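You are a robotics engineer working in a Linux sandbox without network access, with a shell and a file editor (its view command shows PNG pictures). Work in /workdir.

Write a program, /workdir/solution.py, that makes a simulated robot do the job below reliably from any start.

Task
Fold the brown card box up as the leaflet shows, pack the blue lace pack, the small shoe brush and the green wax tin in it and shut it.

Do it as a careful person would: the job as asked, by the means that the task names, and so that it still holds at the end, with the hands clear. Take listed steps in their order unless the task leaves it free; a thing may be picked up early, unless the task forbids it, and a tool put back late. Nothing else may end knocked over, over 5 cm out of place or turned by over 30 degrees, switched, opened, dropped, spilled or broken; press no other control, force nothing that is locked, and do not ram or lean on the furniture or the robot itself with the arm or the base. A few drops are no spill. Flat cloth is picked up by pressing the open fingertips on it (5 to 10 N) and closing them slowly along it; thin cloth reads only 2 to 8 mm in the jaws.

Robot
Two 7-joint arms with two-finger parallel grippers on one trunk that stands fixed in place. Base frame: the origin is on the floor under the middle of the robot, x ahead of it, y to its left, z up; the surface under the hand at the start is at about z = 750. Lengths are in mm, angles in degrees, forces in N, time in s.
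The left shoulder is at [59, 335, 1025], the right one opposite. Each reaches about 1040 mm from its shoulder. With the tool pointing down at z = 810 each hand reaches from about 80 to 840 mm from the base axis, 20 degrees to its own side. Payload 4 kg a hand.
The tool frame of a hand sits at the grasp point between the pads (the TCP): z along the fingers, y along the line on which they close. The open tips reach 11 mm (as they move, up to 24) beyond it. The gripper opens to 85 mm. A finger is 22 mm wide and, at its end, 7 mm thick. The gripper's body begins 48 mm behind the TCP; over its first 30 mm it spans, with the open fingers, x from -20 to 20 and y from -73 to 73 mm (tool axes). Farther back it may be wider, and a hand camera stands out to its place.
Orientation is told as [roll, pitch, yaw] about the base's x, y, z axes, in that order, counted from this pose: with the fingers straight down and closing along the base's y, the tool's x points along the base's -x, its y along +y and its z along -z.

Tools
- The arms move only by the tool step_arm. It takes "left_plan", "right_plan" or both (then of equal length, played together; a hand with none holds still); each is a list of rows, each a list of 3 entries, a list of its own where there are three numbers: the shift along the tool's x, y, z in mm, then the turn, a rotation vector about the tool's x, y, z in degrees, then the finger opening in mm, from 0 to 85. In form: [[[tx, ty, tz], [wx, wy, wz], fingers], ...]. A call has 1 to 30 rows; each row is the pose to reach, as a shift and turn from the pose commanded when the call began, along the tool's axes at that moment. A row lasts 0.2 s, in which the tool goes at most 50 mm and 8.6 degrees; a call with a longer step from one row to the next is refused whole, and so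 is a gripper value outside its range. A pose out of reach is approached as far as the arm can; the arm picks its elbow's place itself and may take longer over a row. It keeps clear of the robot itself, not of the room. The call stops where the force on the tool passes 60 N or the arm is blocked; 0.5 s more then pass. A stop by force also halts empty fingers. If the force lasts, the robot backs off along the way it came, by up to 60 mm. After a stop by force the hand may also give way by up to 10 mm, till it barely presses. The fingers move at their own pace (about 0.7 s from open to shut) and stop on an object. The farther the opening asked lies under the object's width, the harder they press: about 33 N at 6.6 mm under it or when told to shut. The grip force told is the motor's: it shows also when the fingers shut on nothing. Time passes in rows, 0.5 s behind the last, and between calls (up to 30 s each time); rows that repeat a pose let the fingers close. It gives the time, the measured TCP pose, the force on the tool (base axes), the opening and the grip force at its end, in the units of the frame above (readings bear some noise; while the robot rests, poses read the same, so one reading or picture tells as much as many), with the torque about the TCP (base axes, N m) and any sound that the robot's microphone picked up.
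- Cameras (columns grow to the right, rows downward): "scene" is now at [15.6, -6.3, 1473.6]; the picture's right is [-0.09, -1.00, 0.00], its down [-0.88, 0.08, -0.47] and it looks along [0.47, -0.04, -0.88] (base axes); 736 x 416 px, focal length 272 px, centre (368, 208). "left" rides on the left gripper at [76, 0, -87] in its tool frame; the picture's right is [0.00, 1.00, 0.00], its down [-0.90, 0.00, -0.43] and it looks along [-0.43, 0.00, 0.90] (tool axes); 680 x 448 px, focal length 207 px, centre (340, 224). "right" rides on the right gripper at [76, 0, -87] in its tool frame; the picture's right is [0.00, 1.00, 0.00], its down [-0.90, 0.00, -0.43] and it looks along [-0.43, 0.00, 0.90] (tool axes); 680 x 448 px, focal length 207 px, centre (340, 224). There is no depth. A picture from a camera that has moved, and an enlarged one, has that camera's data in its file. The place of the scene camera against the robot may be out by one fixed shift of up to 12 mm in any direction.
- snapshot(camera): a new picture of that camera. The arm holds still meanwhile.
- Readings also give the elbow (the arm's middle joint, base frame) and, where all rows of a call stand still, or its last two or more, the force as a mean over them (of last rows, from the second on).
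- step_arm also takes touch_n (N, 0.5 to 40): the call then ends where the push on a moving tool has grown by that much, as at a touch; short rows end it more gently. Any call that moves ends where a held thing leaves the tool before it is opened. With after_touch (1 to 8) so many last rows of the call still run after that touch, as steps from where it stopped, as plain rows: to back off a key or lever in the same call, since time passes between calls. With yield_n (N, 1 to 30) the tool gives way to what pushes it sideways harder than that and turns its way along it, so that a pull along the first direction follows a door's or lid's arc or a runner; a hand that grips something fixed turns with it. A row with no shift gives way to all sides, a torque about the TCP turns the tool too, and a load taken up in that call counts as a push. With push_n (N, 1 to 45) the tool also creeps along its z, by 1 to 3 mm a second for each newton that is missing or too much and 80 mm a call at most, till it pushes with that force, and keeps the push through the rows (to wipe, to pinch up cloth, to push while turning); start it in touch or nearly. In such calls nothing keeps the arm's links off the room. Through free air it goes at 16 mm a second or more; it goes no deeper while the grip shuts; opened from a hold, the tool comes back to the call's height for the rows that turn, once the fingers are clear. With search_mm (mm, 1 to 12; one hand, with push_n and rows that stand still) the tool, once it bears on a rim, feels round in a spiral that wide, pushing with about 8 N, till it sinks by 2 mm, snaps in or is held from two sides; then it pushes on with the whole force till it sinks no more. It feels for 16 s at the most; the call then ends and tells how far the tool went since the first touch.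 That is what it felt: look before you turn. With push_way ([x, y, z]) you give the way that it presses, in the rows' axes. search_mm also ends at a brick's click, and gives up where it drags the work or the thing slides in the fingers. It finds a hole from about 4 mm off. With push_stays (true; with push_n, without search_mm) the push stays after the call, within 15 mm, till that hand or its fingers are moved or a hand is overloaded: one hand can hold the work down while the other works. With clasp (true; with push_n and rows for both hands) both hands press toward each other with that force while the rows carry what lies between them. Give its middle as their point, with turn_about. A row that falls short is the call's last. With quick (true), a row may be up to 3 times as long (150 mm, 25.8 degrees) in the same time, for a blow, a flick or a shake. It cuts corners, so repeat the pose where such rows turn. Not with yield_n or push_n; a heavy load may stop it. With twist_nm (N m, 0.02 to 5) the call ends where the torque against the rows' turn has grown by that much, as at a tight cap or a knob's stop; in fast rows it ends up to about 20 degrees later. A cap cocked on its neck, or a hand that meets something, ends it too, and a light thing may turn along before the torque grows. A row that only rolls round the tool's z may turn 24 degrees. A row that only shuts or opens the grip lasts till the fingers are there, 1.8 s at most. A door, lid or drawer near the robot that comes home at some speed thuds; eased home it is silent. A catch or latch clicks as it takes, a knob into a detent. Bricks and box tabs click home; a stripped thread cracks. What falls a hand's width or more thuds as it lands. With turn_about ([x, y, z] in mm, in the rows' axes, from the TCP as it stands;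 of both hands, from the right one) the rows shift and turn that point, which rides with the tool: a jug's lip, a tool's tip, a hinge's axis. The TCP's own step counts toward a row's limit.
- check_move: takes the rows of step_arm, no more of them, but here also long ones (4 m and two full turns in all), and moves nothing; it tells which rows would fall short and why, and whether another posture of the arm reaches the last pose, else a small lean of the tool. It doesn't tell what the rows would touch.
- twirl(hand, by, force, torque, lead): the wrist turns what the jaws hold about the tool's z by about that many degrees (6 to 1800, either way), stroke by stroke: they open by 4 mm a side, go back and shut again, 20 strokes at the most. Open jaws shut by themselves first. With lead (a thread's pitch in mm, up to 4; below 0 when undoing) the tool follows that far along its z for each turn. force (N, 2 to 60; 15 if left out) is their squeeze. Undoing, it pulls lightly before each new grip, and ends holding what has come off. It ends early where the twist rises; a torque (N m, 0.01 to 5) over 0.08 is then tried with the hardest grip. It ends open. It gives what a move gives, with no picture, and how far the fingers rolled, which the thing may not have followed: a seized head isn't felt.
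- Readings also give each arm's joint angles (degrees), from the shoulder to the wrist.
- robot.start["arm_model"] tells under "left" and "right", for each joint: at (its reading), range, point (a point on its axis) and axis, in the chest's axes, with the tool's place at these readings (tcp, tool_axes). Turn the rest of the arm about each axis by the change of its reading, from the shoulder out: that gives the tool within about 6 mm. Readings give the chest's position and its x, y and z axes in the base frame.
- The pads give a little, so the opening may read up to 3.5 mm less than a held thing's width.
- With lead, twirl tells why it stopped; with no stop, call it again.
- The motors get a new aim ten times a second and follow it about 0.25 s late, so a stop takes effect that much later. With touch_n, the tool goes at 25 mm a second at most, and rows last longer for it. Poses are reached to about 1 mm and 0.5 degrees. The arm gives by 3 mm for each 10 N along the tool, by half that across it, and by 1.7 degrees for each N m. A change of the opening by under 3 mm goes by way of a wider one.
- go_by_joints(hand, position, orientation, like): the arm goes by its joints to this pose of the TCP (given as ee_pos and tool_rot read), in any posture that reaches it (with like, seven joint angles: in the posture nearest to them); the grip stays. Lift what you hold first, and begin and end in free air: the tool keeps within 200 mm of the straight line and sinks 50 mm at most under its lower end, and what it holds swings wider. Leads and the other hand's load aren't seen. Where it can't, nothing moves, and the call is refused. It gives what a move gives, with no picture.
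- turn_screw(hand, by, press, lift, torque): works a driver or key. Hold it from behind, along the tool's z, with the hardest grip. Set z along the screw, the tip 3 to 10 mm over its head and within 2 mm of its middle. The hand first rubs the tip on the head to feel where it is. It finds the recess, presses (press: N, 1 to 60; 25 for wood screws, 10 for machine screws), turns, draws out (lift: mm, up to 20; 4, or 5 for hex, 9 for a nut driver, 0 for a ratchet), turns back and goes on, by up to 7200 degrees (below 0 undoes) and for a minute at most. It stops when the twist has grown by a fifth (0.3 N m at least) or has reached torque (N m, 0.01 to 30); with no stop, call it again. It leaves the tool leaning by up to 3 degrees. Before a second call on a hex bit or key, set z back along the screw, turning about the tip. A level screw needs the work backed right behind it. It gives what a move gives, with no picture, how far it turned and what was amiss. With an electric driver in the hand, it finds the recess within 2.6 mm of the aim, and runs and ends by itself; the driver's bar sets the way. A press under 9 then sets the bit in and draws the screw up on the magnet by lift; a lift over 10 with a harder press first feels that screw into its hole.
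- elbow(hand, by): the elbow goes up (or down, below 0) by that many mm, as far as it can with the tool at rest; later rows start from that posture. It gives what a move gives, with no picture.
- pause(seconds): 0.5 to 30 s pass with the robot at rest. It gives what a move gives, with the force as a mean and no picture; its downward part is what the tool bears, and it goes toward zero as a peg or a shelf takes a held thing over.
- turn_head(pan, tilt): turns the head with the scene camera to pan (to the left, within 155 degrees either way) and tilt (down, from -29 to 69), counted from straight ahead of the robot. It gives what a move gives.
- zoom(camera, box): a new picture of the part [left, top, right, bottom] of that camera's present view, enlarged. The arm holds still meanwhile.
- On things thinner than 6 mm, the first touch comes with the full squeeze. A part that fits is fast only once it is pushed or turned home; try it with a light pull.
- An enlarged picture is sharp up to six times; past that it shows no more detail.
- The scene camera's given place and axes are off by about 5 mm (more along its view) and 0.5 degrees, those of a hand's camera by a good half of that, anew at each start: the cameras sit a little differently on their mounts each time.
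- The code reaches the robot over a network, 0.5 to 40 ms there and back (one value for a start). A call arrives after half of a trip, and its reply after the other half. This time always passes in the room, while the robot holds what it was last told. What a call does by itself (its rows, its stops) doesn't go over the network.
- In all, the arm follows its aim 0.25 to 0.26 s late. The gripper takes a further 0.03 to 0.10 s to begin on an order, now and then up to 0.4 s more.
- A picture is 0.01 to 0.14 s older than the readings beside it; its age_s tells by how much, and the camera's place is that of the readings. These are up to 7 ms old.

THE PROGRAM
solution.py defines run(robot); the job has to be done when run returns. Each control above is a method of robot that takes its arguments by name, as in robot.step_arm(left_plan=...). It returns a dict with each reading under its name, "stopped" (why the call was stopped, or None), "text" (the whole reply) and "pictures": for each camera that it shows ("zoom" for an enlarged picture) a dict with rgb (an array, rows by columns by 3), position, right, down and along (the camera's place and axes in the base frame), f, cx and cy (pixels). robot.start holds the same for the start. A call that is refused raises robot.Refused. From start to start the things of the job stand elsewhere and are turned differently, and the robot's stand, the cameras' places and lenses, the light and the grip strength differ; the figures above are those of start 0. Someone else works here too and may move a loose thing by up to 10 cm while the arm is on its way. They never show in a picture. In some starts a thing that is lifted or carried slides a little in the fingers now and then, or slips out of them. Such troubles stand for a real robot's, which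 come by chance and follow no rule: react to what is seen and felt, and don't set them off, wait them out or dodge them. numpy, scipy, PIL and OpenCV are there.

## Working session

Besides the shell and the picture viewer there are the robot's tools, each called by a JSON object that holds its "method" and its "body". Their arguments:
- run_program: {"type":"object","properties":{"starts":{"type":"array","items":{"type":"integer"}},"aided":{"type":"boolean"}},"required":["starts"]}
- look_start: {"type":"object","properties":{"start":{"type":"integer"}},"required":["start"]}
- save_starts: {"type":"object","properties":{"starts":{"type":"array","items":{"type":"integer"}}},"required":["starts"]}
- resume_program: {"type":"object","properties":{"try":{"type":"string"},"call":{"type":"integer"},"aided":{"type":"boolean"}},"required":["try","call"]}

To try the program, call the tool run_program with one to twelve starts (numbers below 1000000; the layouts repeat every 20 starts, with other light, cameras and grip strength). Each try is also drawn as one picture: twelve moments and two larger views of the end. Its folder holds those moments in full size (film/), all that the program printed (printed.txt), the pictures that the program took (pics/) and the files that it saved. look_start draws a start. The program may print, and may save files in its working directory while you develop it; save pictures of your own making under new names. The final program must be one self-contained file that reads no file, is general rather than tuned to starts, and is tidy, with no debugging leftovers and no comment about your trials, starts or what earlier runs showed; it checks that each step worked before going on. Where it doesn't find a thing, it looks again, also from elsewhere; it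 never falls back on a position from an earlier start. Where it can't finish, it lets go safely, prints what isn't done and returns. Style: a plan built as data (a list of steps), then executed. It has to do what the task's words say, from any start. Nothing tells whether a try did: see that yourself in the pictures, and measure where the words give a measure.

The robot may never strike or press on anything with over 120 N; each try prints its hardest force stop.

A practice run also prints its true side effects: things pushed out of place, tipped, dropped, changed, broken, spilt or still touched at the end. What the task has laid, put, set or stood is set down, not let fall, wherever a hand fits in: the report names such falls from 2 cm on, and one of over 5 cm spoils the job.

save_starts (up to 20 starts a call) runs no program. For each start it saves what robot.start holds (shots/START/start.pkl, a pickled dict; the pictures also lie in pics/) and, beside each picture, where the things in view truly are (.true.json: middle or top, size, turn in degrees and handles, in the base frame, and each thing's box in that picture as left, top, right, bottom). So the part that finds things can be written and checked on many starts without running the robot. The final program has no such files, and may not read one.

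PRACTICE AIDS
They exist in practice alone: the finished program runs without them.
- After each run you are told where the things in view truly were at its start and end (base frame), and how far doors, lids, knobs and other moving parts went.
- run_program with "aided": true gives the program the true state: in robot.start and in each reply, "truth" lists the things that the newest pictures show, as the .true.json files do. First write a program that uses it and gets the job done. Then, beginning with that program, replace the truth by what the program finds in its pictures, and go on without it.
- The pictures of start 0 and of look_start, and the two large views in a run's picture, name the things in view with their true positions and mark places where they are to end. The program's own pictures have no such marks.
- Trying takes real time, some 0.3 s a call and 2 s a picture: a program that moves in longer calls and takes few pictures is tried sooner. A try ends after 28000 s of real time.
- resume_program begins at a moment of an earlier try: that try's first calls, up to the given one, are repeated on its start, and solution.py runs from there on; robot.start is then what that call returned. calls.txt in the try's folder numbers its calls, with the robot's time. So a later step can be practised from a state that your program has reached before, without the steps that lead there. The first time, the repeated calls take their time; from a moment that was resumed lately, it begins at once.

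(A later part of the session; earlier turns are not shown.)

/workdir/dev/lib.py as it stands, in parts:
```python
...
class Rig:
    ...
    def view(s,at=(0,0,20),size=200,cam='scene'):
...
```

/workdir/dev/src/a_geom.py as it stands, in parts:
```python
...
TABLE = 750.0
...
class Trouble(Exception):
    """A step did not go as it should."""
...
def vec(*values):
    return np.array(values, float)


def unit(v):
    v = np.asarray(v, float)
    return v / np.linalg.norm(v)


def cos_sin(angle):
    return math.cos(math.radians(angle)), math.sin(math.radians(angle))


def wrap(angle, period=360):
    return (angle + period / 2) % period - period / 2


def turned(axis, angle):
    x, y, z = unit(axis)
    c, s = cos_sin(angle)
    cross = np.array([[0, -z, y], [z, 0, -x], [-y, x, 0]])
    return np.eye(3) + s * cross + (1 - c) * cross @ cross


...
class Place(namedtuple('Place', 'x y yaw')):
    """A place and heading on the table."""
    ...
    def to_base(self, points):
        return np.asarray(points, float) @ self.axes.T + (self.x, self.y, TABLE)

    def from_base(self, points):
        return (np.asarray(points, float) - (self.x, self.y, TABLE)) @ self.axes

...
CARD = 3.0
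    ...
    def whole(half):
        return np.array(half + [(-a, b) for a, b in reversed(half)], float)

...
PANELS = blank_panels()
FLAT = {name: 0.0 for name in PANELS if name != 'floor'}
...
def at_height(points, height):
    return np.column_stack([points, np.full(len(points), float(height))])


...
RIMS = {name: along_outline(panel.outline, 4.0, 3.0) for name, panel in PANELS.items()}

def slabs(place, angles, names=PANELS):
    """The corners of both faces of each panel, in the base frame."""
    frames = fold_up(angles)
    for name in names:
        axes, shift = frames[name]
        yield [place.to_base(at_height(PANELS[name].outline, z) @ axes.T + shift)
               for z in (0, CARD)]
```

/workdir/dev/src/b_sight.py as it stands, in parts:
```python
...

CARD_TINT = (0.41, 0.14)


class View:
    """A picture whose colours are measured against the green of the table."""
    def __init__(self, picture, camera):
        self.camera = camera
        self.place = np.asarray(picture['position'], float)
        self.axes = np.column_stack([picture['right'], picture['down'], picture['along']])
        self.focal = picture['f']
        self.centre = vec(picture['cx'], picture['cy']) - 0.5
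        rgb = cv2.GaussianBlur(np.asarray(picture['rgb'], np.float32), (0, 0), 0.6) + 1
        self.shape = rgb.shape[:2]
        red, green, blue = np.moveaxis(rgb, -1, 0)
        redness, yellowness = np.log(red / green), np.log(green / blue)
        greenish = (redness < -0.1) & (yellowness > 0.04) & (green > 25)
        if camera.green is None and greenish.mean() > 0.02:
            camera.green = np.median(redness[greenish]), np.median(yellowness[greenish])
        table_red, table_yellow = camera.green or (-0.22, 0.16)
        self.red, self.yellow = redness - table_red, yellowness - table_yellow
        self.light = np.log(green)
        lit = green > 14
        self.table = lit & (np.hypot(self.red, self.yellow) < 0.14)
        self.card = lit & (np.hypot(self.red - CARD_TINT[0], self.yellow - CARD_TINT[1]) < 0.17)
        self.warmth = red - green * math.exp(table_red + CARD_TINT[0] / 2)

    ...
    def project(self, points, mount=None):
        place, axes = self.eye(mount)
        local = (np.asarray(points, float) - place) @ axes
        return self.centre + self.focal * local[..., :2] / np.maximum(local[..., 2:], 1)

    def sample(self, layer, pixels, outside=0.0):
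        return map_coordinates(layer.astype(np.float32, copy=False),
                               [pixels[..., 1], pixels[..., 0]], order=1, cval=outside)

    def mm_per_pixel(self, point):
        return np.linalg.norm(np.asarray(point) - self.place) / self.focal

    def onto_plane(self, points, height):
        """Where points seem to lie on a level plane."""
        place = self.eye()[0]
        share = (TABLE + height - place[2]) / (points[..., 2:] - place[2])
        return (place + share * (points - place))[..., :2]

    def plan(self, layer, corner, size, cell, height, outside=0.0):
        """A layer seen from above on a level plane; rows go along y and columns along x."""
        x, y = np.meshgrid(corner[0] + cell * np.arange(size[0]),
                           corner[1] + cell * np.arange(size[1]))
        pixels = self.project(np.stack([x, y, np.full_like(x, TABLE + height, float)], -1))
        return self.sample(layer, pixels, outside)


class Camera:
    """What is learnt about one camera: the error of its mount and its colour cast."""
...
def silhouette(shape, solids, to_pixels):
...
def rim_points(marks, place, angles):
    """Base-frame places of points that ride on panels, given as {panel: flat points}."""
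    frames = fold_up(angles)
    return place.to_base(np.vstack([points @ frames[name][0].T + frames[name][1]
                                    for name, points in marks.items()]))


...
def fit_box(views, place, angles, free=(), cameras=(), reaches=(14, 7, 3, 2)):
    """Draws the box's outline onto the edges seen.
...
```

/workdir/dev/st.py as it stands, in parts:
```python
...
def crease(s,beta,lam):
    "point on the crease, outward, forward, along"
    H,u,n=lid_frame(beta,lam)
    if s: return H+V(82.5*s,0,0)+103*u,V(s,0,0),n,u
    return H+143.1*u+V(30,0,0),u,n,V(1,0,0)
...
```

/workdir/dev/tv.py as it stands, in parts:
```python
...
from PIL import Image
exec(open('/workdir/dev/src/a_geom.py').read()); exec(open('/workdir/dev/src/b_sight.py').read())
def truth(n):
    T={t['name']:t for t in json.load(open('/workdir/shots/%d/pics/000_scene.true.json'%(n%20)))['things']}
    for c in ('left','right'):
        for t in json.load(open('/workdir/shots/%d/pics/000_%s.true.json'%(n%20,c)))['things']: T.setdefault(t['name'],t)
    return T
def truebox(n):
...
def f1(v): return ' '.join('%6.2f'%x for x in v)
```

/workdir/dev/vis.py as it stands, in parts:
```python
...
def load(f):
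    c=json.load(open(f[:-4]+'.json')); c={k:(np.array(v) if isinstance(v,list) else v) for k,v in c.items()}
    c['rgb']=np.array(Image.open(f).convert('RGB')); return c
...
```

View /workdir/tmp/m1.png

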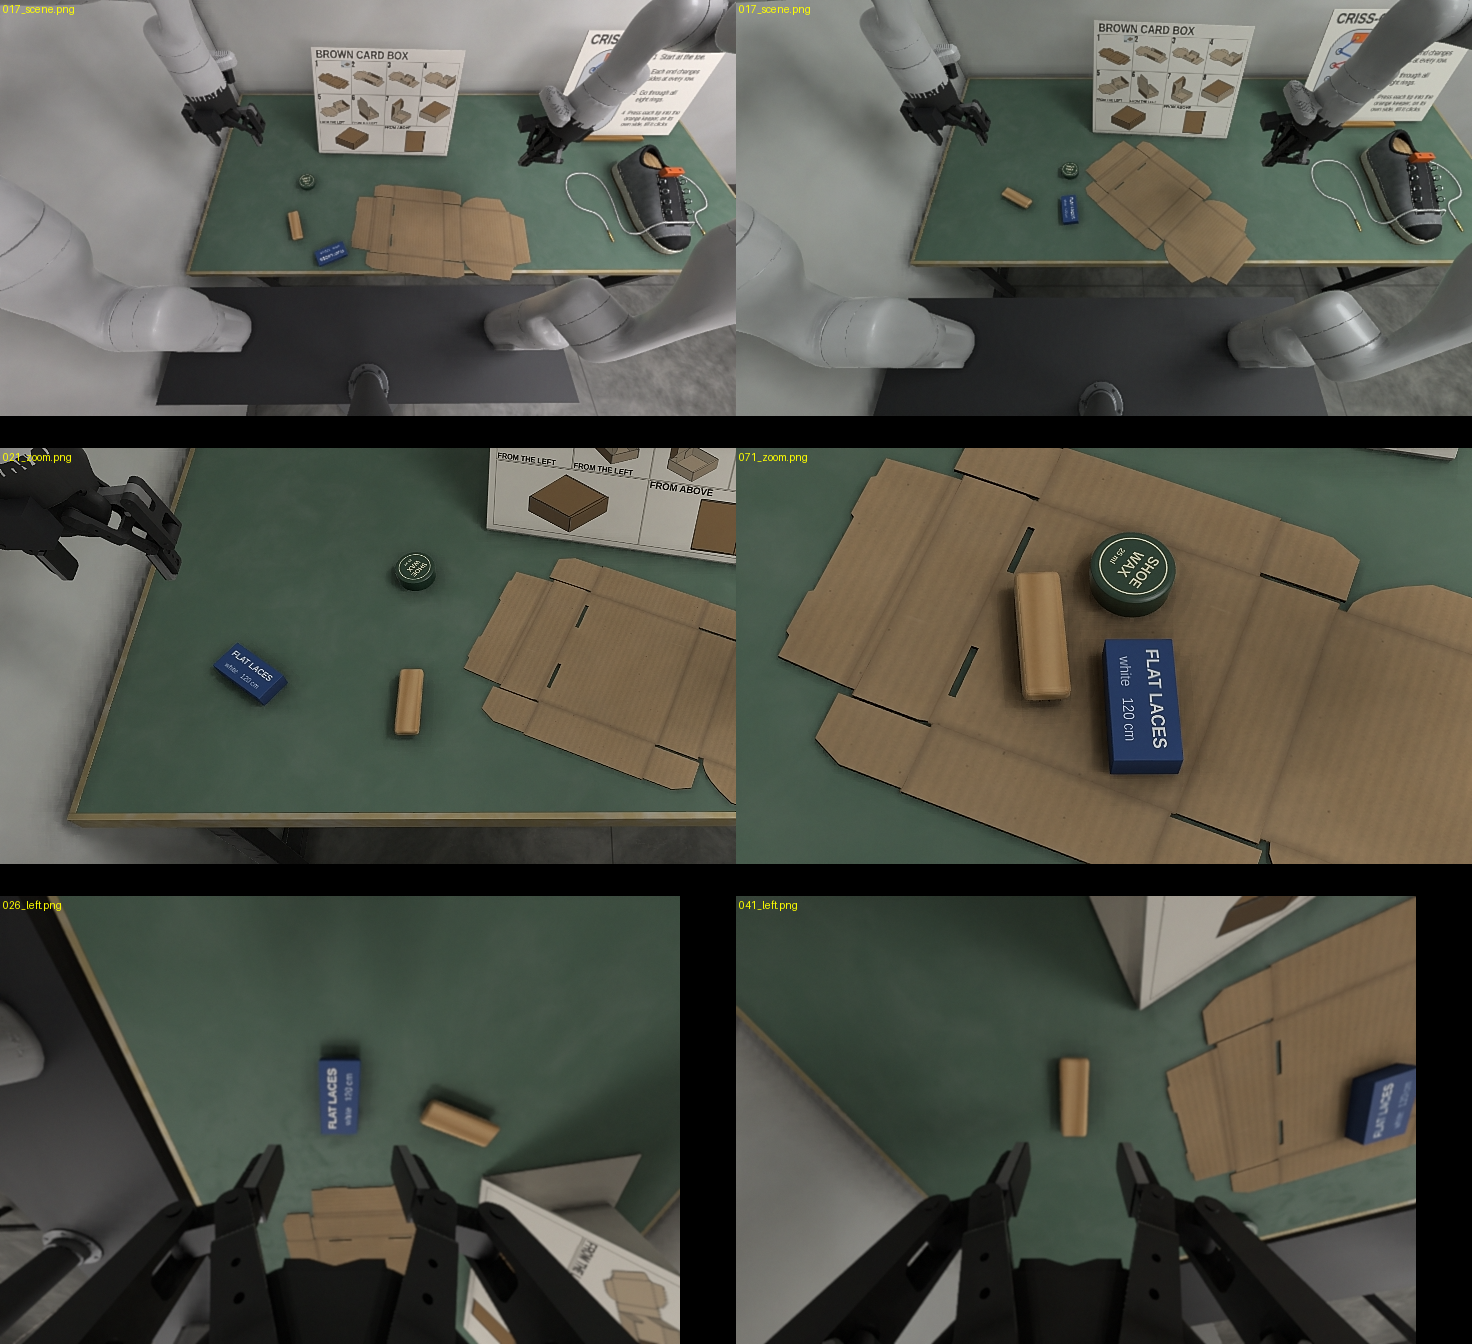

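```bash
cd /workdir/dev; python3 - <<'E'
s=open('src/b_sight.py').read()
s=s.rstrip('\n')+'''


def read_fold(view, place, angles, name, candidates):
    """The angle of a crease that best explains both the card and the dark cut edges seen."""
    scale = view.mm_per_pixel(place.to_base((0, 0, 0)))
    evidence = view.card.astype(np.float32) - view.table
    moving = [name]
    for child, panel in PANELS.items():
        if panel.parent in moving:
            moving.append(child)
    marks = {part: at_height(CUT_EDGES[part], CARD / 2) for part in moving}
    cuts = view.dark_lines(scale)
    scores = []
    for angle in candidates:
        trial = {**angles, name: angle}
        shape = silhouette(view.shape, slabs(place, trial), view.project)
        on_cuts = view.sample(cuts, view.project(rim_points(marks, place, trial)))
        scores.append(evidence[shape > 0].sum() * scale ** 2 + 30 * on_cuts.sum())
    return float(candidates[int(np.argmax(scores))])


# ---------------------------------------------------------------------------------- the things

Item = namedtuple('Item', 'name length width height spot')
LACES = Item('blue lace pack', 80, 40, 19, Place(-30, 22, 0))
BRUSH = Item('small shoe brush', 85, 28, 21, Place(-30, -34, 0))
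TIN = Item('green wax tin', 52, 52, 20, Place(45, 0, 0))
ITEMS = (LACES, BRUSH, TIN)


def footprint(item, margin=0.0):
    """Points round an item that lies along x."""
    half = vec(item.length, item.width) / 2 + margin
    if item is TIN:
        return half * [cos_sin(angle) for angle in range(0, 360, 30)]
    return half * [(1, -1), (1, 0), (1, 1), (0, 1), (-1, 1), (-1, 0), (-1, -1), (0, -1)]


def likeness(view, item):
    """How much each pixel looks like the item, and the height at which that colour is centred."""
    if item is LACES:
        return (view.yellow < -0.38) & (view.red < 0.05), item.height / 2
    if item is TIN:
        return (view.red < -0.16) & (view.yellow > 0.08) & view.lit, item.height / 2
    brown = view.card & (view.warmth > 0)
    usual = np.percentile(view.warmth[brown], 90) if brown.any() else 1.0
    return np.clip(view.warmth / usual, 0, 1.5) * (view.red > 0.25), item.height - 4


def item_masks(item, yaw, cell):
    """Weights for the item itself and for the four sides round it."""
    reach = round((math.hypot(item.length, item.width) / 2 + 14) / cell)
    y, x = cell * np.mgrid[-reach:reach + 1, -reach:reach + 1]
    c, s = cos_sin(yaw)
    along, across = c * x + s * y, c * y - s * x
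    if item is TIN:
        beyond = np.hypot(x, y) - item.width / 2
        ends = np.abs(along) > np.abs(across)
    else:
        past_end, past_side = np.abs(along) - item.length / 2, np.abs(across) - item.width / 2
        beyond, ends = np.maximum(past_end, past_side), past_end > past_side
    ring = np.clip((6 - np.abs(beyond - 7)) / cell, 0, 1)
    masks = [np.clip(0.5 - beyond / cell, 0, 1), ring * ends * (along > 0),
             ring * ends * (along < 0), ring * ~ends * (across > 0), ring * ~ends * (across < 0)]
    return [(mask / mask.sum()).astype(np.float32) for mask in masks]


def find_item(view, item, ground, low, high):
    """The item's place between two corners of the table or the box's floor, and how sure it is."""
    cell = 2.0
    layer, height = likeness(view, item)
    blur = 0.5 * cell / view.mm_per_pixel((*np.add(low, high) / 2, TABLE))
    margin = cell * (len(item_masks(item, 0, cell)[0]) // 2)
    size = (np.subtract(high, low) + 2 * margin) // cell + 1
    alike, bare = (view.plan(cv2.GaussianBlur(part.astype(np.float32), (0, 0), blur),
                             np.subtract(low, margin), size, cell, ground + height)
                   for part in (layer, view.table | view.card))

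    def best_at(yaw):
        body, *sides = item_masks(item, yaw, cell)
        inside = cv2.matchTemplate(alike, body, cv2.TM_CCORR)
        around = np.array([cv2.matchTemplate(alike, side, cv2.TM_CCORR) for side in sides])
        free = cv2.matchTemplate(bare, sum(sides) / 4, cv2.TM_CCORR)
        scores = (inside - (around.max(0) + around.mean(0)) / 2) * np.minimum(2.5 * free, 1)
        _, score, _, cell_at = cv2.minMaxLoc(scores)
        return score, Place(*(low + cell * np.array(cell_at)), yaw)

    score, place = max(map(best_at, [0] if item is TIN else range(-90, 90, 12)))
    if item is not TIN:
        score, place = max(map(best_at, place.yaw + np.arange(-8, 8.1, 2)))
    return place, score


def leaflet_foot(view):
    """Points on the table where the white leaflet, or the wall behind, begins."""
    cell, corner = 4.0, vec(400, -360)
    white = view.lit & (np.hypot(view.red - WHITE_TINT[0], view.yellow - WHITE_TINT[1]) < 0.13)
    white &= view.light > np.median(view.light[view.table])
    ground = view.plan(white, corner, (125, 160), cell, 0) > 0.5
    solid = cv2.morphologyEx(ground.astype(np.uint8), cv2.MORPH_CLOSE, np.ones((3, 3)))
    solid = cv2.morphologyEx(solid, cv2.MORPH_OPEN, np.ones((5, 9)))
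    solid[:, -1] = 1
    return corner + cell * np.column_stack([solid.argmax(1), np.arange(len(solid))])
'''
s=s.replace("CARD_TINT = (0.41, 0.14)\n","CARD_TINT = (0.41, 0.14)\nWHITE_TINT = (0.22, -0.16)\n")
s=s.replace("        lit = green > 14\n        self.table = lit &","        self.lit = green > 14\n        self.table = self.lit &")
s=s.replace("        self.card = lit & (np.hypot(self.red - CARD_TINT[0], self.yellow - CARD_TINT[1]) < 0.17)\n","        self.card = self.lit & (np.hypot(self.red - CARD_TINT[0],\n                                         self.yellow - CARD_TINT[1]) < 0.17)\n")
s=s.replace('''    def onto_plane(self''','''    def dark_lines(self, scale):
        """Where thin dark lines, as the card's cut edges are, run beside card."""
        disc = cv2.getStructuringElement(cv2.MORPH_ELLIPSE, (2 * round(3.5 / scale) + 1,) * 2)
        depth = cv2.morphologyEx(self.light, cv2.MORPH_BLACKHAT, disc)
        beside_card = cv2.dilate(self.card.astype(np.uint8), disc)
        return cv2.GaussianBlur(np.clip(2.5 * depth - 0.3, 0, 1) * beside_card, (0, 0), 1.2 / scale)

    def onto_plane(self''')
open('src/b_sight.py','w').write(s)
s=open('src/a_geom.py').read()
s=s.replace('''

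def slabs(''','''

def cut_edges(name):
    """The points of a panel's rim that lie on no crease."""
    points = RIMS[name][0]
    creases = [panel for other, panel in PANELS.items()
               if panel.parent and name in (other, panel.parent)]
    return points[np.all([np.abs(points @ panel.outward[:2] - panel.crease) > 1
                          for panel in creases], 0)]


CUT_EDGES = {name: cut_edges(name) for name in FLAT}


def slabs(''')
open('src/a_geom.py','w').write(s)
E
cat > /tmp/t1.py <<'E'
exec(open('/workdir/dev/tv.py').read())
R='/workdir/runs/032_start%d/pics/%s.png'
for n in (104,108,112,113,117,119):
    T=truth(n); tb=truebox(n); S=Camera((9,.5)); Rc=Camera((2.5,.3)); L=Camera((2.5,.3))
    vs=[View(load(R%(n,'017_scene')),S),View(load(R%(n,'018_zoom')),S)]+[View(load(R%(n,k)),Rc) for k in ('006_right','009_right','012_right')]
    f=fit_box(vs[1:],tb,FLAT,cameras=[S,Rc],reaches=(25,14,7,3,2))
    t=time.time(); F=leaflet_foot(vs[0]); k=F[:,0]<880; Lf=T.get('leaflet')
    print(n,f1(np.subtract(f.place,tb)),'foot',F[k][[2,-3]].tolist(),F[:,0].min(),Lf and (Lf['centre'],Lf['yaw']))
    for nm,v in (('zoom',View(load(R%(n,'021_zoom')),S)),('scene',vs[0]),('left',View(load(R%(n,'019_left')),L))):
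        o=[]
        for it in ITEMS:
            p,sc=find_item(v,it,0,(170,-60),(760,470)); tt=T[it.name]
            o.append('%4.0f %4.0f %4.0f s%.2f'%(p.x-tt['centre'][0],p.y-tt['centre'][1],wrap(p.yaw-tt['yaw'],180)*(it is not TIN),sc))
        print('   ',nm,' | '.join(o))
    v=View(load(sorted(glob.glob(R%(n,'*zoom')))[-1]),S); o=[]
    for k,it in enumerate(ITEMS):
        p,sc=find_item(v,it,3,(tb.x-80,tb.y-80),(tb.x+80,tb.y+80)); o.append('%4.0f %4.0f %4.0f s%.2f'%(p.x-tb.x-45*(k-1),p.y-tb.y-(-20,35,-20)[k],p.yaw,sc))
    print('    card',' | '.join(o),'| none:',[round(find_item(v2,it,0,(170,-60),(760,470))[1],2) for v2 in [v] for it in ITEMS],[round(find_item(vs[1],it,3,(tb.x-80,tb.y-80),(tb.x+80,tb.y+80))[1],2) for it in ITEMS],'%.1fs'%(time.time()-t))
E
python3 /tmp/t1.py
```

```text
104   0.54  -2.23  -0.06 foot [[836.0, -336.0], [800.0, 192.0]] 588.0 ([685.0, -54.0, 883.0], -92.0)
    zoom    0    2   -1 s0.66 |    0    1    0 s1.17 |  -14   -6    0 s0.16
    scene    0    2    1 s0.76 |    0    1    0 s1.02 |  -28   -8    0 s0.09
    left    8  -16  -65 s0.53 |    0    3    0 s1.05 |    2   10    0 s0.04
    card    3   -4    2 s0.71 |    0   -1    2 s0.54 | -125  -60    0 s0.00 | none: [0.0, 0.25, 0.0] [0.0, 0.08, 0.0] 1.4s
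108   0.95  -0.26   0.03 foot [[780.0, -312.0], [828.0, 176.0]] 608.0 ([721.0, -65.0, 883.0], -82.0)
    zoom    1    1   -3 s0.64 |    1    0    0 s1.21 |   -1   -1    0 s0.29
    scene    3    3   -1 s0.71 |    1    0    0 s1.04 |   -5    3    0 s0.06
    left    1    3   -1 s0.73 |    3    0    0 s1.13 |   17   11    0 s0.15
    card    1   -0   -2 s0.68 |    2    1    2 s0.53 | -125  -60    0 s0.00 | none: [0.2, 0.53, -0.0] [0.0, 0.18, 0.0] 1.4s
112   0.49  -2.16  -0.15 foot [[820.0, -352.0], [836.0, 120.0]] 652.0 None
    zoom    1    2   -1 s0.62 |    0    0   -1 s1.16 |  -10   -6   -0 s0.23
    scene    1    2    1 s0.68 |    0    0   -1 s1.05 |  -18   -6   -0 s0.17
    left   -1    0    1 s0.66 |    0    0    1 s0.98 |    0   -4   -0 s0.01
    card    3   -2    2 s0.61 |   80 -115  -26 s0.22 | -125  -60    0 s0.00 | none: [0.04, 0.28, -0.0] [0.0, 0.16, 0.0] 1.4s
113  -0.22  -1.35   0.09 foot [[652.0, -352.0], [676.0, 20.0]] 652.0 ([756.0, -187.0, 883.0], -93.0)
    zoom    2    0    0 s0.67 |   -1    0    0 s1.23 |  -10   -1   -0 s0.19
    scene    2    2    0 s0.75 |   -1    0    0 s1.08 |  -22   -1   -0 s0.11
    left   -2    0    2 s0.62 |   -1    0    0 s1.15 |    0   13   -0 s0.14
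    card    1    0   -2 s0.67 |    2   -1    2 s0.48 | -125  -60    0 s0.00 | none: [0.0, 0.29, -0.0] [0.0, 0.17, 0.0] 1.3s
117   0.40  -0.59   0.05 foot [[628.0, -352.0], [664.0, 72.0]] 592.0 ([716.0, -145.0, 883.0], -100.0)
    zoom    3    2    2 s0.61 |    1    0    1 s1.26 |  -11   -1    0 s0.24
    scene    3    2    0 s0.70 |    1    0    1 s1.08 |  -19   -1    0 s0.18
    left    3    0    0 s0.77 |    3    0    1 s1.10 |    1    9    0 s0.08
    card    1    0    2 s0.72 |    2    1    2 s0.58 | -125  -60    0 s0.00 | none: [0.0, 0.59, 0.0] [0.0, 0.17, 0.0] 1.4s
119   0.75  -0.98  -0.09 foot [[832.0, -272.0], [844.0, 268.0]] 568.0 None
    zoom    2    1   -6 s0.52 |    1    1    0 s1.12 |   -7   -7   -0 s0.12
    scene    2    1    2 s0.73 |    1   -1    0 s1.03 |  -17  -13   -0 s0.09
    left   -2    1    0 s0.79 |   -3   -1    0 s1.02 |    5   -7   -0 s0.10
    card    3    0    2 s0.73 |    0    1    2 s0.44 | -125  -60    0 s0.00 | none: [0.73, 0.45, 0.0] [0.0, 0.19, 0.0] 1.4s
```

```bash
cd /workdir/dev; cat > /tmp/t2.py <<'E'
exec(open('/workdir/dev/tv.py').read())
R='/workdir/runs/032_start%d/pics/%s.png'
rows=[]
for n in (104,108,112,117,119):
    T=truth(n); tb=truebox(n); row=[]
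    for k,c in (('021_zoom',T['green wax tin']['centre']),('019_left',T['green wax tin']['centre']),('last',(tb.x+45,tb.y-20))):
        f=R%(n,k) if k!='last' else sorted(glob.glob(R%(n,'*zoom')))[-1]
        P=load(f); v=View(P,Camera((9,.5))); pl=lambda L:v.plan(L,(c[0]-50,c[1]-50),(143,143),.7,20)
        rgb=np.dstack([pl(P['rgb'][...,i]) for i in range(3)])
        g=lambda a:np.dstack([np.clip(a,0,255)]*3)
        row+=[np.clip(rgb*1.5,0,255),g(128+250*pl(v.red)),g(128+250*pl(v.yellow))]
    rows.append(np.hstack(row))
Image.fromarray(np.vstack(rows).astype('u1')).save('/workdir/tmp/m1.png')
E
python3 /tmp/t2.py
```

```text
(no output)
```

View /workdir/tmp/m1.png

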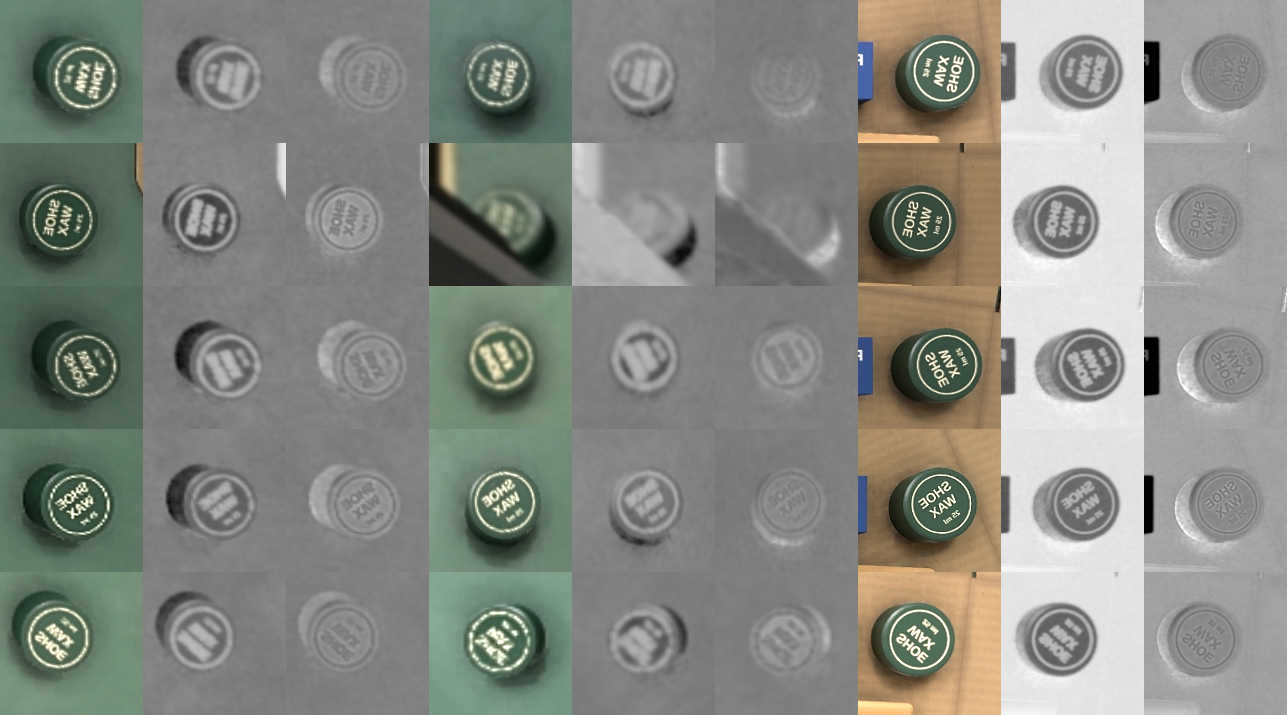

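```bash
cd /workdir/dev; python3 - <<'E'
s=open('src/b_sight.py').read()
a=s.index('def likeness('); b=s.index('def leaflet_foot(')
s=s[:a]+'''def plan_round(view, layers, low, high, cell, margin, height):
    """Plans of the layers that cover the area between two corners, and a margin of cells."""
    blur = 0.4 * cell / view.mm_per_pixel((*np.add(low, high) / 2, TABLE))
    size = np.subtract(high, low) // cell + 2 * margin + 1
    return [view.plan(cv2.GaussianBlur(layer.astype(np.float32), (0, 0), blur),
                      np.subtract(low, margin * cell), size, cell, height) for layer in layers]


def mean_under(plan, mask):
    return cv2.matchTemplate(plan, (mask / mask.sum()).astype(np.float32), cv2.TM_CCORR)


def find_bar(view, item, layer, height, low, high):
    """Where the layer is strong over the item's rectangle and weak on each side of it."""
    cell, margin = 2.0, 30
    alike, bare = plan_round(view, (layer, view.table | view.card), low, high, cell, margin, height)
    y, x = cell * np.mgrid[-margin:margin + 1, -margin:margin + 1]

    def best_at(yaw):
        c, s = cos_sin(yaw)
        along, across = c * x + s * y, c * y - s * x
        past_end, past_side = np.abs(along) - item.length / 2, np.abs(across) - item.width / 2
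        beyond, ends = np.maximum(past_end, past_side), past_end > past_side
        border = np.clip((6 - np.abs(beyond - 7)) / cell, 0, 1)
        around = np.array([mean_under(alike, border * side) for side in (
            ends & (along > 0), ends & (along < 0), ~ends & (across > 0), ~ends & (across < 0))])
        inside = mean_under(alike, np.clip(0.5 - beyond / cell, 0, 1))
        scores = ((inside - (around.max(0) + around.mean(0)) / 2)
                  * np.minimum(2.5 * mean_under(bare, border), 1))
        _, score, _, cell_at = cv2.minMaxLoc(scores)
        return score, Place(*(low + cell * np.array(cell_at)), yaw)

    rough = max(map(best_at, range(-90, 90, 12)))[1]
    return max(map(best_at, rough.yaw + np.arange(-8, 8.1, 2)))


def find_ring(view, height, low, high):
    """Where the tin's pale ring, with green round it, is whole."""
    cell, margin, radius = 1.0, 27, 20.7
    green = view.lit & (view.red < 0.2) & (view.yellow > -0.2)
    light, green = plan_round(view, (view.light, green), low, high, cell, margin, height)
    lines = cv2.morphologyEx(light, cv2.MORPH_TOPHAT, np.ones((7, 7)))
    lines = np.clip(4 * lines - 0.2, 0, 1)
    y, x = cell * np.mgrid[-margin:margin + 1, -margin:margin + 1]
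    off = np.hypot(x, y) - radius
    sector = np.degrees(np.arctan2(y, x)) // 45 % 8
    arcs = np.sort([mean_under(lines, np.clip(1.5 - np.abs(off), 0, 1) * (sector == k))
                    for k in range(8)], axis=0)
    rim = (off > 3) & (off < 5.5)
    scores = (arcs[1:5].mean(0) - mean_under(lines, rim)) * mean_under(green, rim)
    _, score, _, cell_at = cv2.minMaxLoc(scores)
    return score, Place(*(low + cell * np.array(cell_at)), 0.0)


def find_item(view, item, ground, low, high):
    """How sure the item is seen between two corners, lying at that height, and its place."""
    top = ground + item.height
    if item is TIN:
        return find_ring(view, top, low, high)
    if item is LACES:
        blue = (view.yellow < -0.38) & (view.red < 0.05)
        return find_bar(view, item, blue, top - item.height / 2, low, high)
    usual = np.percentile(view.warmth[view.card], 90) if view.card.any() else 1.0
    wood = np.clip(view.warmth / usual, 0, 1.5) * (view.red > 0.25)
    return find_bar(view, item, wood, top - 4, low, high)


'''+s[b:]
open('src/b_sight.py','w').write(s)
E
sed -i 's/p,sc=find_item/sc,p=find_item/; s/)\[1\],2)/)[0],2)/g' /tmp/t1.py; python3 /tmp/t1.py
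```

```text
104   0.54  -2.23  -0.06 foot [[836.0, -336.0], [800.0, 192.0]] 588.0 ([685.0, -54.0, 883.0], -92.0)
    zoom    0    2   -1 s0.66 |    0    1    0 s1.18 |    1    0    0 s0.93
    scene    0    2    1 s0.76 |    0    1    0 s1.02 |    2   -1    0 s0.22
    left   10  -14  -63 s0.53 |    0    3    0 s1.06 |   -2    2    0 s0.92
    card    3   -4    2 s0.72 |    0   -1    2 s0.54 |    0   -1    0 s0.60 | none: [0.0, 0.25, 0.0] [0.0, 0.08, 0.0] 1.7s
108   0.95  -0.26   0.03 foot [[780.0, -312.0], [828.0, 176.0]] 608.0 ([721.0, -65.0, 883.0], -82.0)
    zoom    1    1   -3 s0.64 |    1    0    0 s1.22 |    1    1    0 s0.80
    scene    3    3   -1 s0.71 |    1    0    0 s1.04 |    1    1    0 s0.68
    left    1    3   -1 s0.73 |    3    0    0 s1.14 |   23    7    0 s0.03
    card    1   -0   -2 s0.68 |    2    1    2 s0.53 |    3    1    0 s0.52 | none: [0.2, 0.54, 0.01] [0.0, 0.18, 0.0] 1.7s
112   0.49  -2.16  -0.15 foot [[820.0, -352.0], [836.0, 120.0]] 652.0 None
    zoom    1    2   -1 s0.62 |    0    0   -1 s1.17 |    2    1   -0 s0.95
    scene    1    2    1 s0.68 |    0    0   -1 s1.05 |    2    1   -0 s0.39
    left   -1    0    1 s0.67 |    0    0    1 s0.99 |    1    0   -0 s0.92
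    card    3   -2    2 s0.61 |   80 -115  -26 s0.22 |    2   -1    0 s0.55 | none: [0.04, 0.28, 0.01] [0.0, 0.16, 0.0] 1.7s
113  -0.22  -1.35   0.09 foot [[652.0, -352.0], [676.0, 20.0]] 652.0 ([756.0, -187.0, 883.0], -93.0)
    zoom    2    0    0 s0.68 |   -1    0    0 s1.24 |    2    1   -0 s0.91
    scene    2    2    0 s0.76 |   -1    0    0 s1.08 |    1    0   -0 s0.36
    left   -2    0    2 s0.62 |   -1    0    0 s1.16 |   -1    2   -0 s0.20
    card    1    0   -2 s0.68 |    2   -1    2 s0.49 |    1    0    0 s0.56 | none: [0.0, 0.29, 0.0] [0.0, 0.17, 0.0] 1.7s
117   0.40  -0.59   0.05 foot [[628.0, -352.0], [664.0, 72.0]] 592.0 ([716.0, -145.0, 883.0], -100.0)
    zoom    3    2    2 s0.61 |    1    0    1 s1.27 |    2    2    0 s0.86
    scene    3    2    0 s0.70 |    1    0    1 s1.09 |    1    2    0 s0.41
    left    3    0    0 s0.78 |    3    0    1 s1.10 |    3    1    0 s0.86
    card    1    0    2 s0.72 |    2    1    2 s0.59 |    1    0    0 s0.49 | none: [0.0, 0.59, 0.0] [0.0, 0.17, 0.0] 1.7s
119   0.75  -0.98  -0.09 foot [[832.0, -272.0], [844.0, 268.0]] 568.0 None
    zoom    2    1   -6 s0.52 |    1    1    0 s1.13 |    2    2   -0 s0.93
    scene    2    1    2 s0.73 |    1   -1    0 s1.03 |    1    2   -0 s0.47
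    left   -2    1    0 s0.79 |   -3   -1    0 s1.03 |   -1   -2   -0 s0.87
    card    3    0    2 s0.74 |    0    1    2 s0.45 |    2    0    0 s0.58 | none: [0.73, 0.45, 0.61] [0.0, 0.19, 0.0] 1.7s
```

```bash
cd /workdir/dev; cat > src/c_arms.py <<'E'


# ---------------------------------------------------------------------------------- the arms

DOWN = np.diag([-1.0, 1.0, -1.0])
SHUT_TIP = vec(0, 0, 24.2)
ROOM = Place(0.0, 0.0, 0.0)


class Pose(namedtuple('Pose', 'point axes width')):
    """The place and axes of a hand's grasp point, and its opening."""

    @property
    def tip(self):
        return self.point + self.axes @ SHUT_TIP

    def opened(self, width):
        return self._replace(width=width)

    def shifted(self, a=0.0, b=0.0, z=0.0):
        return self._replace(point=self.point + (a, b, z))

    def backed(self, distance):
        return self._replace(point=self.point - distance * self.axes[:, 2])

    def swung(self, axis, angle, pivot):
        turn = turned(axis, angle)
        return Pose(pivot + turn @ (self.point - pivot), turn @ self.axes, self.width)

    def in_base(self, place):
        return Pose(place.to_base(self.point), place.axes @ self.axes, self.width)

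    def in_frame(self, place):
        return Pose(place.from_base(self.point), place.axes.T @ self.axes, self.width)

    def turn_to(self, other):
        return Rotation.from_matrix(self.axes.T @ other.axes).as_rotvec()

    def toward(self, other, share):
        axes = self.axes @ Rotation.from_rotvec(share * self.turn_to(other)).as_matrix()
        return pose(self.tip + share * (other.tip - self.tip), axes, other.width)


def pose(point, axes, width=0.0, at=SHUT_TIP):
    """The pose that puts a point of the hand, the shut fingertips by default, at that point."""
    return Pose(vec(*point) - axes @ vec(*at), axes, width)


def leaning(yaw=0, lean=0, toward=0):
    """Axes of a hand that is turned by yaw and whose body leans toward that bearing."""
    c, s = cos_sin(toward)
    return turned((-s, c, 0), lean) @ turned(UP, yaw) @ DOWN


def pointing(fingers, camera_side):
    z = unit(fingers)
    x = unit(camera_side - z * (camera_side @ z))
    return np.column_stack([x, np.cross(z, x), z])


def fingertip(width, x=0.0, y=0.0):
    """A point level with the fingers' ends, which draw back as they open."""
    return x, y, math.sqrt(57.5 ** 2 - (width / 2 - 5.5) ** 2) - 33


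FINGER_END = np.array([(x, y, 0) for x in (-11, 11) for y in (-6.5, 6.5)]
                      + [(x, y, -8) for x in (-7, 7) for y in (-13, 13)], float)


def bearing_on(point, normal, axes, gap=0.0):
    """The pose in which the shut fingers bear on the face through a point."""
    return pose(point + normal * (gap - (FINGER_END @ axes.T @ normal).min()), axes)


class Arms:
    """Moves the hands and keeps track of what they were told, hold and hear."""

    def __init__(self, robot):
        self.robot = robot
        self.reading = robot.start
        self.aim = {hand: self.measured(hand) for hand in HANDS}
        self.least_width = {}
        self.clicks = 0

    def call(self, name, **arguments):
        try:
            reply = getattr(self.robot, name)(**arguments)
        except self.robot.Refused as refusal:
            raise Trouble(f'{name} was refused: {refusal}') from refusal
        if 'left_ee_pos' in reply:
            self.reading = reply
        for sounds in re.findall(r'heard: (.*)', reply.get('text', '')):
            self.clicks += sounds.count('click')
        return reply

    def measured(self, hand):
        turn = Rotation.from_euler('xyz', self.reading[f'{hand}_tool_rot'], degrees=True)
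        return Pose(vec(*self.reading[f'{hand}_ee_pos']), turn.as_matrix() @ DOWN,
                    float(np.clip(self.width(hand), 0, 85)))

    def width(self, hand):
        return self.reading[f'{hand}_width']

    def force(self, hand):
        return vec(*self.reading[f'{hand}_wrist_force'])

    def pause(self, seconds):
        self.call('pause', seconds=seconds)

    def spread(self, ways, step, turn):
        """Rows that take the hands through their ways in step with each other."""
        rows, last = [], self.aim
        for k in range(max(map(len, ways.values()))):
            goal = {hand: way[min(k, len(way) - 1)] for hand, way in ways.items()}
            count = max(1, *(math.ceil(max(
                np.linalg.norm(goal[hand].point - last[hand].point) / step,
                np.degrees(np.linalg.norm(last[hand].turn_to(goal[hand]))) / turn) - 1e-6)
                for hand in goal))
            rows += [{hand: last[hand].toward(goal[hand], n / count) for hand in goal}
                     for n in range(1, count + 1)]
            last = goal
        return rows

    def play(self, rows, **options):
        plans = {}
        for hand in rows[0]:
            aim = self.aim[hand]
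            plans[f'{hand}_plan'] = [
                [((row[hand].point - aim.point) @ aim.axes).tolist(),
                 np.degrees(aim.turn_to(row[hand])).tolist(), float(row[hand].width)]
                for row in rows]
        stop = self.call('step_arm', **plans, **options)['stopped']
        if stop:
            widths = {hand: aim.width for hand, aim in {**self.aim, **rows[-1]}.items()}
            self.aim = {hand: self.measured(hand).opened(widths[hand]) for hand in HANDS}
        else:
            self.aim.update(rows[-1])
        return stop

    def go(self, place, left=None, right=None, step=35, turn=8, rest=0, touch=None):
        """Leads the hands through poses given in a place's frame; tells if a touch ended it."""
        ways = {hand: [p.in_base(place) for p in (way if isinstance(way, list) else [way])]
                for hand, way in zip(HANDS, (left, right)) if way is not None}
        rows = self.spread(ways, step, turn)
        rows += rows[-1:] * rest
        while rows:
            told = dict(self.aim)
            stop = self.play(rows[:30], **({'touch_n': touch} if touch else {}))
            self.check_grips(stop or '')
            if not stop:
                rows = rows[30:]
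            elif 'left the tool' in stop:
                done = int(re.search(r'row (\d+)', stop).group(1))
                rows = [{**told, **row} for row in rows[min(max(done - 1, 1), len(rows) - 1):]]
            elif touch and 'changed' in stop:
                return True
            else:
                raise Trouble(stop)
        for hand in ways:
            short = np.linalg.norm(self.measured(hand).point - self.aim[hand].point)
            if short > 14 and np.linalg.norm(self.force(hand)) < 10:
                raise Trouble(f'the {hand} hand fell {short:.0f} mm short')
        return False

    def check_grips(self, stop):
        for hand, least in self.least_width.items():
            if self.width(hand) < least or ('left the tool' in stop and f'{hand} hand' in stop):
                raise Trouble(f'the {hand} hand lost its hold')

    def settle(self, hand):
        """In free air, takes the hand's measured pose as the one that later moves start from."""
        if np.linalg.norm(self.force(hand)) < 3:
            self.aim[hand] = self.measured(hand).opened(self.aim[hand].width)

    def swing(self, hand, goal, joints):
        """Goes by the joints to a base-frame pose, in the posture nearest to these angles."""
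        orientation = Rotation.from_matrix(goal.axes @ DOWN).as_euler('xyz', degrees=True)
        stop = self.call('go_by_joints', hand=hand, position=goal.point.tolist(),
                         orientation=orientation.tolist(), like=list(joints))['stopped']
        self.aim[hand] = (self.measured(hand) if stop else goal).opened(self.aim[hand].width)
        if stop:
            raise Trouble(stop)


class Eyes:
    """Takes pictures."""

    def __init__(self, arms):
        self.arms = arms
        self.cameras = {'scene': Camera((9, 0.5)), 'left': Camera((2.5, 0.3)),
                        'right': Camera((2.5, 0.3))}
        self.overview = None

    def snapshot(self, name):
        return View(self.arms.call('snapshot', camera=name)['pictures'][name], self.cameras[name])

    def face_table(self):
        self.arms.call('turn_head', pan=0, tilt=62)
        self.overview = self.snapshot('scene')

    def zoom(self, points, margin):
        """An enlarged scene picture of these points and a margin round them."""
        pixels = self.overview.project(points)
        full = vec(*self.overview.shape[::-1])
        low, high = pixels.min(0), pixels.max(0)
        room = 2 * margin / self.overview.mm_per_pixel(np.mean(points, axis=0))
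        size = full * min(1, ((high - low + room) / full).max())
        corner = np.clip((low + high - size) / 2, 0, full - size)
        box = [int(round(edge)) for edge in (*corner, *(corner + size))]
        picture = self.arms.call('zoom', camera='scene', box=box)['pictures']['zoom']
        return View(picture, self.cameras['scene'])

    def zoom_on_box(self, place, folds, margin=25):
        return self.zoom(np.vstack([np.vstack(faces) for faces in slabs(place, folds)]), margin)
E
grep -h "stopped" ../runs/0{16,19,25,28}_start0/log.txt ../runs/032*/log.txt | sort | uniq -c; python3 - <<'E'
import pickle
for n in range(20):
    s=pickle.load(open('/workdir/shots/%d/start.pkl'%n,'rb'))
    print(n,[round(x) for x in s['left_ee_pos']],[round(x) for x in s['left_joint angles']],[round(x) for x in s['right_ee_pos']],[round(x) for x in s['right_joint angles']],s['left_tool_rot'],s['right_tool_rot'])
import json
print([t for t in json.load(open('/workdir/shots/4/pics/000_scene.true.json'))['things'] if 'card box' not in t['name']])
E
```

```text
      1    stopped: row 5 (right hand): the force on the tool changed
      1    stopped: row 6 (right hand): the force on the tool changed
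      1    stopped: stopped in row 17 (right hand): the arm was blocked (forearm on something outside); the commanded pose is now the measured one
      2    stopped: stopped in row 4 (left hand): the force on the tool changed by as much as was asked; the commanded pose now lies on the row's line, as far along as the tool got
      1    stopped: stopped in row 4 (left hand): the held thing left the tool; the commanded pose is now the measured one
      4    stopped: stopped in row 5 (left hand): the force on the tool changed by as much as was asked; the commanded pose now lies on the row's line, as far along as the tool got
     11    stopped: stopped in row 6 (left hand): the force on the tool changed by as much as was asked; the commanded pose now lies on the row's line, as far along as the tool got
0 [471, 270, 1002] [-10, 19, -24, 94, 8, 69, 164] [509, -189, 1013] [-13, 32, -50, 81, 25, 78, 142] [0.0, 0.0, 0.0] [0.0, 0.0, 0.0]
1 [486, 244, 1046] [-16, 22, -40, 84, 14, 79, 155] [522, -150, 999] [-2, 33, -41, 78, 22, 76, 142] [0.0, 0.0, 0.0] [0.2, 0.0, 0.1]
2 [510, 366, 1005] [22, 24, 40, 88, -16, 73, -160] [532, -111, 1025] [10, 32, -26, 70, 14, 81, 145] [0.0, 0.0, 0.0] [0.1, 0.0, 0.1]
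3 [419, 190, 1068] [1, 12, -25, 90, 5, 79, 153] [444, -122, 1059] [2, 22, -38, 82, 14, 81, 139] [0.0, 0.0, 0.0] [0.0, 0.0, 0.0]
4 [419, 190, 1076] [-10, 14, -40, 88, 9, 81, 149] [448, -102, 1091] [13, 21, -26, 74, 9, 86, 142] [0.0, 0.0, 0.0] [0.0, 0.0, 0.0]
5 [486, 244, 990] [-20, 27, -47, 91, 21, 71, 149] [515, -174, 1002] [-8, 32, -45, 81, 23, 76, 142] [0.0, 0.0, 0.1] [0.0, 0.0, 0.0]
6 [474, 265, 1089] [-24, 21, -48, 80, 15, 86, 157] [516, -170, 1012] [-6, 31, -43, 79, 21, 78, 143] [0.0, 0.0, 0.0] [0.0, 0.0, 0.0]
7 [485, 246, 1072] [-20, 23, -47, 80, 17, 84, 153] [525, -140, 1035] [0, 32, -40, 72, 20, 82, 142] [0.0, 0.0, 0.0] [0.1, 0.0, 0.1]
8 [471, 272, 1057] [-16, 18, -32, 86, 10, 79, 163] [515, -173, 1018] [-8, 32, -46, 79, 23, 79, 142] [0.0, 0.0, 0.0] [0.0, 0.0, 0.0]
9 [481, 252, 1073] [-5, 18, -21, 82, 6, 82, 164] [414, -199, 1082] [-30, 22, -72, 88, 21, 85, 138] [0.0, 0.0, 0.0] [0.0, 0.0, 0.0]
10 [438, 321, 1086] [-51, 26, -79, 87, 25, 88, 152] [376, -5, 1032] [44, 21, -3, 83, 1, 76, 133] [0.0, 0.0, 0.0] [0.0, -0.2, 0.0]
11 [517, 355, 1024] [23, 24, 39, 85, -15, 77, -162] [447, -110, 1068] [11, 21, -28, 79, 10, 82, 142] [0.0, 0.0, 0.0] [0.1, -0.1, 0.0]
12 [446, 310, 1080] [45, 13, 54, 90, -11, 82, -170] [447, -107, 1087] [12, 21, -26, 76, 9, 86, 142] [0.0, 0.0, 0.0] [0.0, 0.0, 0.0]
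13 [477, 260, 1001] [-11, 20, -28, 93, 10, 69, 161] [488, -240, 1014] [-26, 30, -60, 88, 27, 77, 143] [0.0, 0.0, 0.0] [0.0, -0.1, 0.0]
14 [524, 345, 1040] [31, 27, 52, 82, -21, 82, -158] [451, -89, 1054] [15, 23, -25, 78, 10, 81, 140] [0.0, 0.0, 0.0] [0.0, 0.0, 0.0]
15 [482, 251, 1076] [-7, 18, -25, 81, 8, 83, 162] [444, -118, 1068] [7, 21, -32, 80, 11, 82, 141] [0.0, 0.0, 0.0] [0.0, 0.0, 0.0]
16 [478, 259, 1060] [-24, 23, -50, 84, 17, 81, 154] [532, -110, 994] [9, 34, -28, 73, 16, 76, 143] [0.0, 0.0, 0.0] [0.1, -0.1, 0.0]
17 [489, 238, 1036] [-4, 20, -24, 85, 8, 76, 160] [513, -180, 1022] [-10, 31, -47, 79, 23, 79, 143] [0.0, 0.0, 0.1] [0.0, -0.1, 0.0]
18 [446, 311, 1072] [49, 15, 60, 91, -13, 81, -168] [524, -143, 1026] [-1, 32, -40, 73, 20, 81, 142] [0.0, -0.1, 0.0] [0.1, 0.0, 0.1]
19 [416, 433, 1092] [6, 8, 26, 90, -4, 83, -159] [376, 2, 987] [44, 23, -3, 88, 1, 69, 133] [0.0, 0.0, 0.0] [0.0, 0.0, 0.0]
[{'name': 'blue lace pack', 'centre': [246.0, 98.0, 759.0], 'size': [80.0, 40.0, 19.0], 'yaw': 113.0, 'tilt': 0, 'foot_top_z': [750.0, 769.0], 'box': [255, 230, 296, 269]}, {'name': 'small shoe brush', 'centre': [328.0, 203.0, 760.0], 'size': [85.0, 28.0, 21.0], 'yaw': -164.0, 'tilt': 0, 'foot_top_z': [750.0, 771.0], 'box': [206, 214, 235, 250]}, {'name': 'green wax tin', 'centre': [476.0, 186.0, 760.0], 'size': [52.0, 52.0, 20.0], 'yaw': -77.0, 'tilt': 0, 'foot_top_z': [750.0, 770.0], 'box': [203, 164, 227, 186]}, {'name': 'leaflet', 'centre': [685.0, -54.0, 883.0], 'size': [420.0, 193.0, 265.0], 'yaw': -92.0, 'tilt': 0, 'foot_top_z': [750.0, 1015.0], 'box': [149, 0, 371, 134]}]
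```

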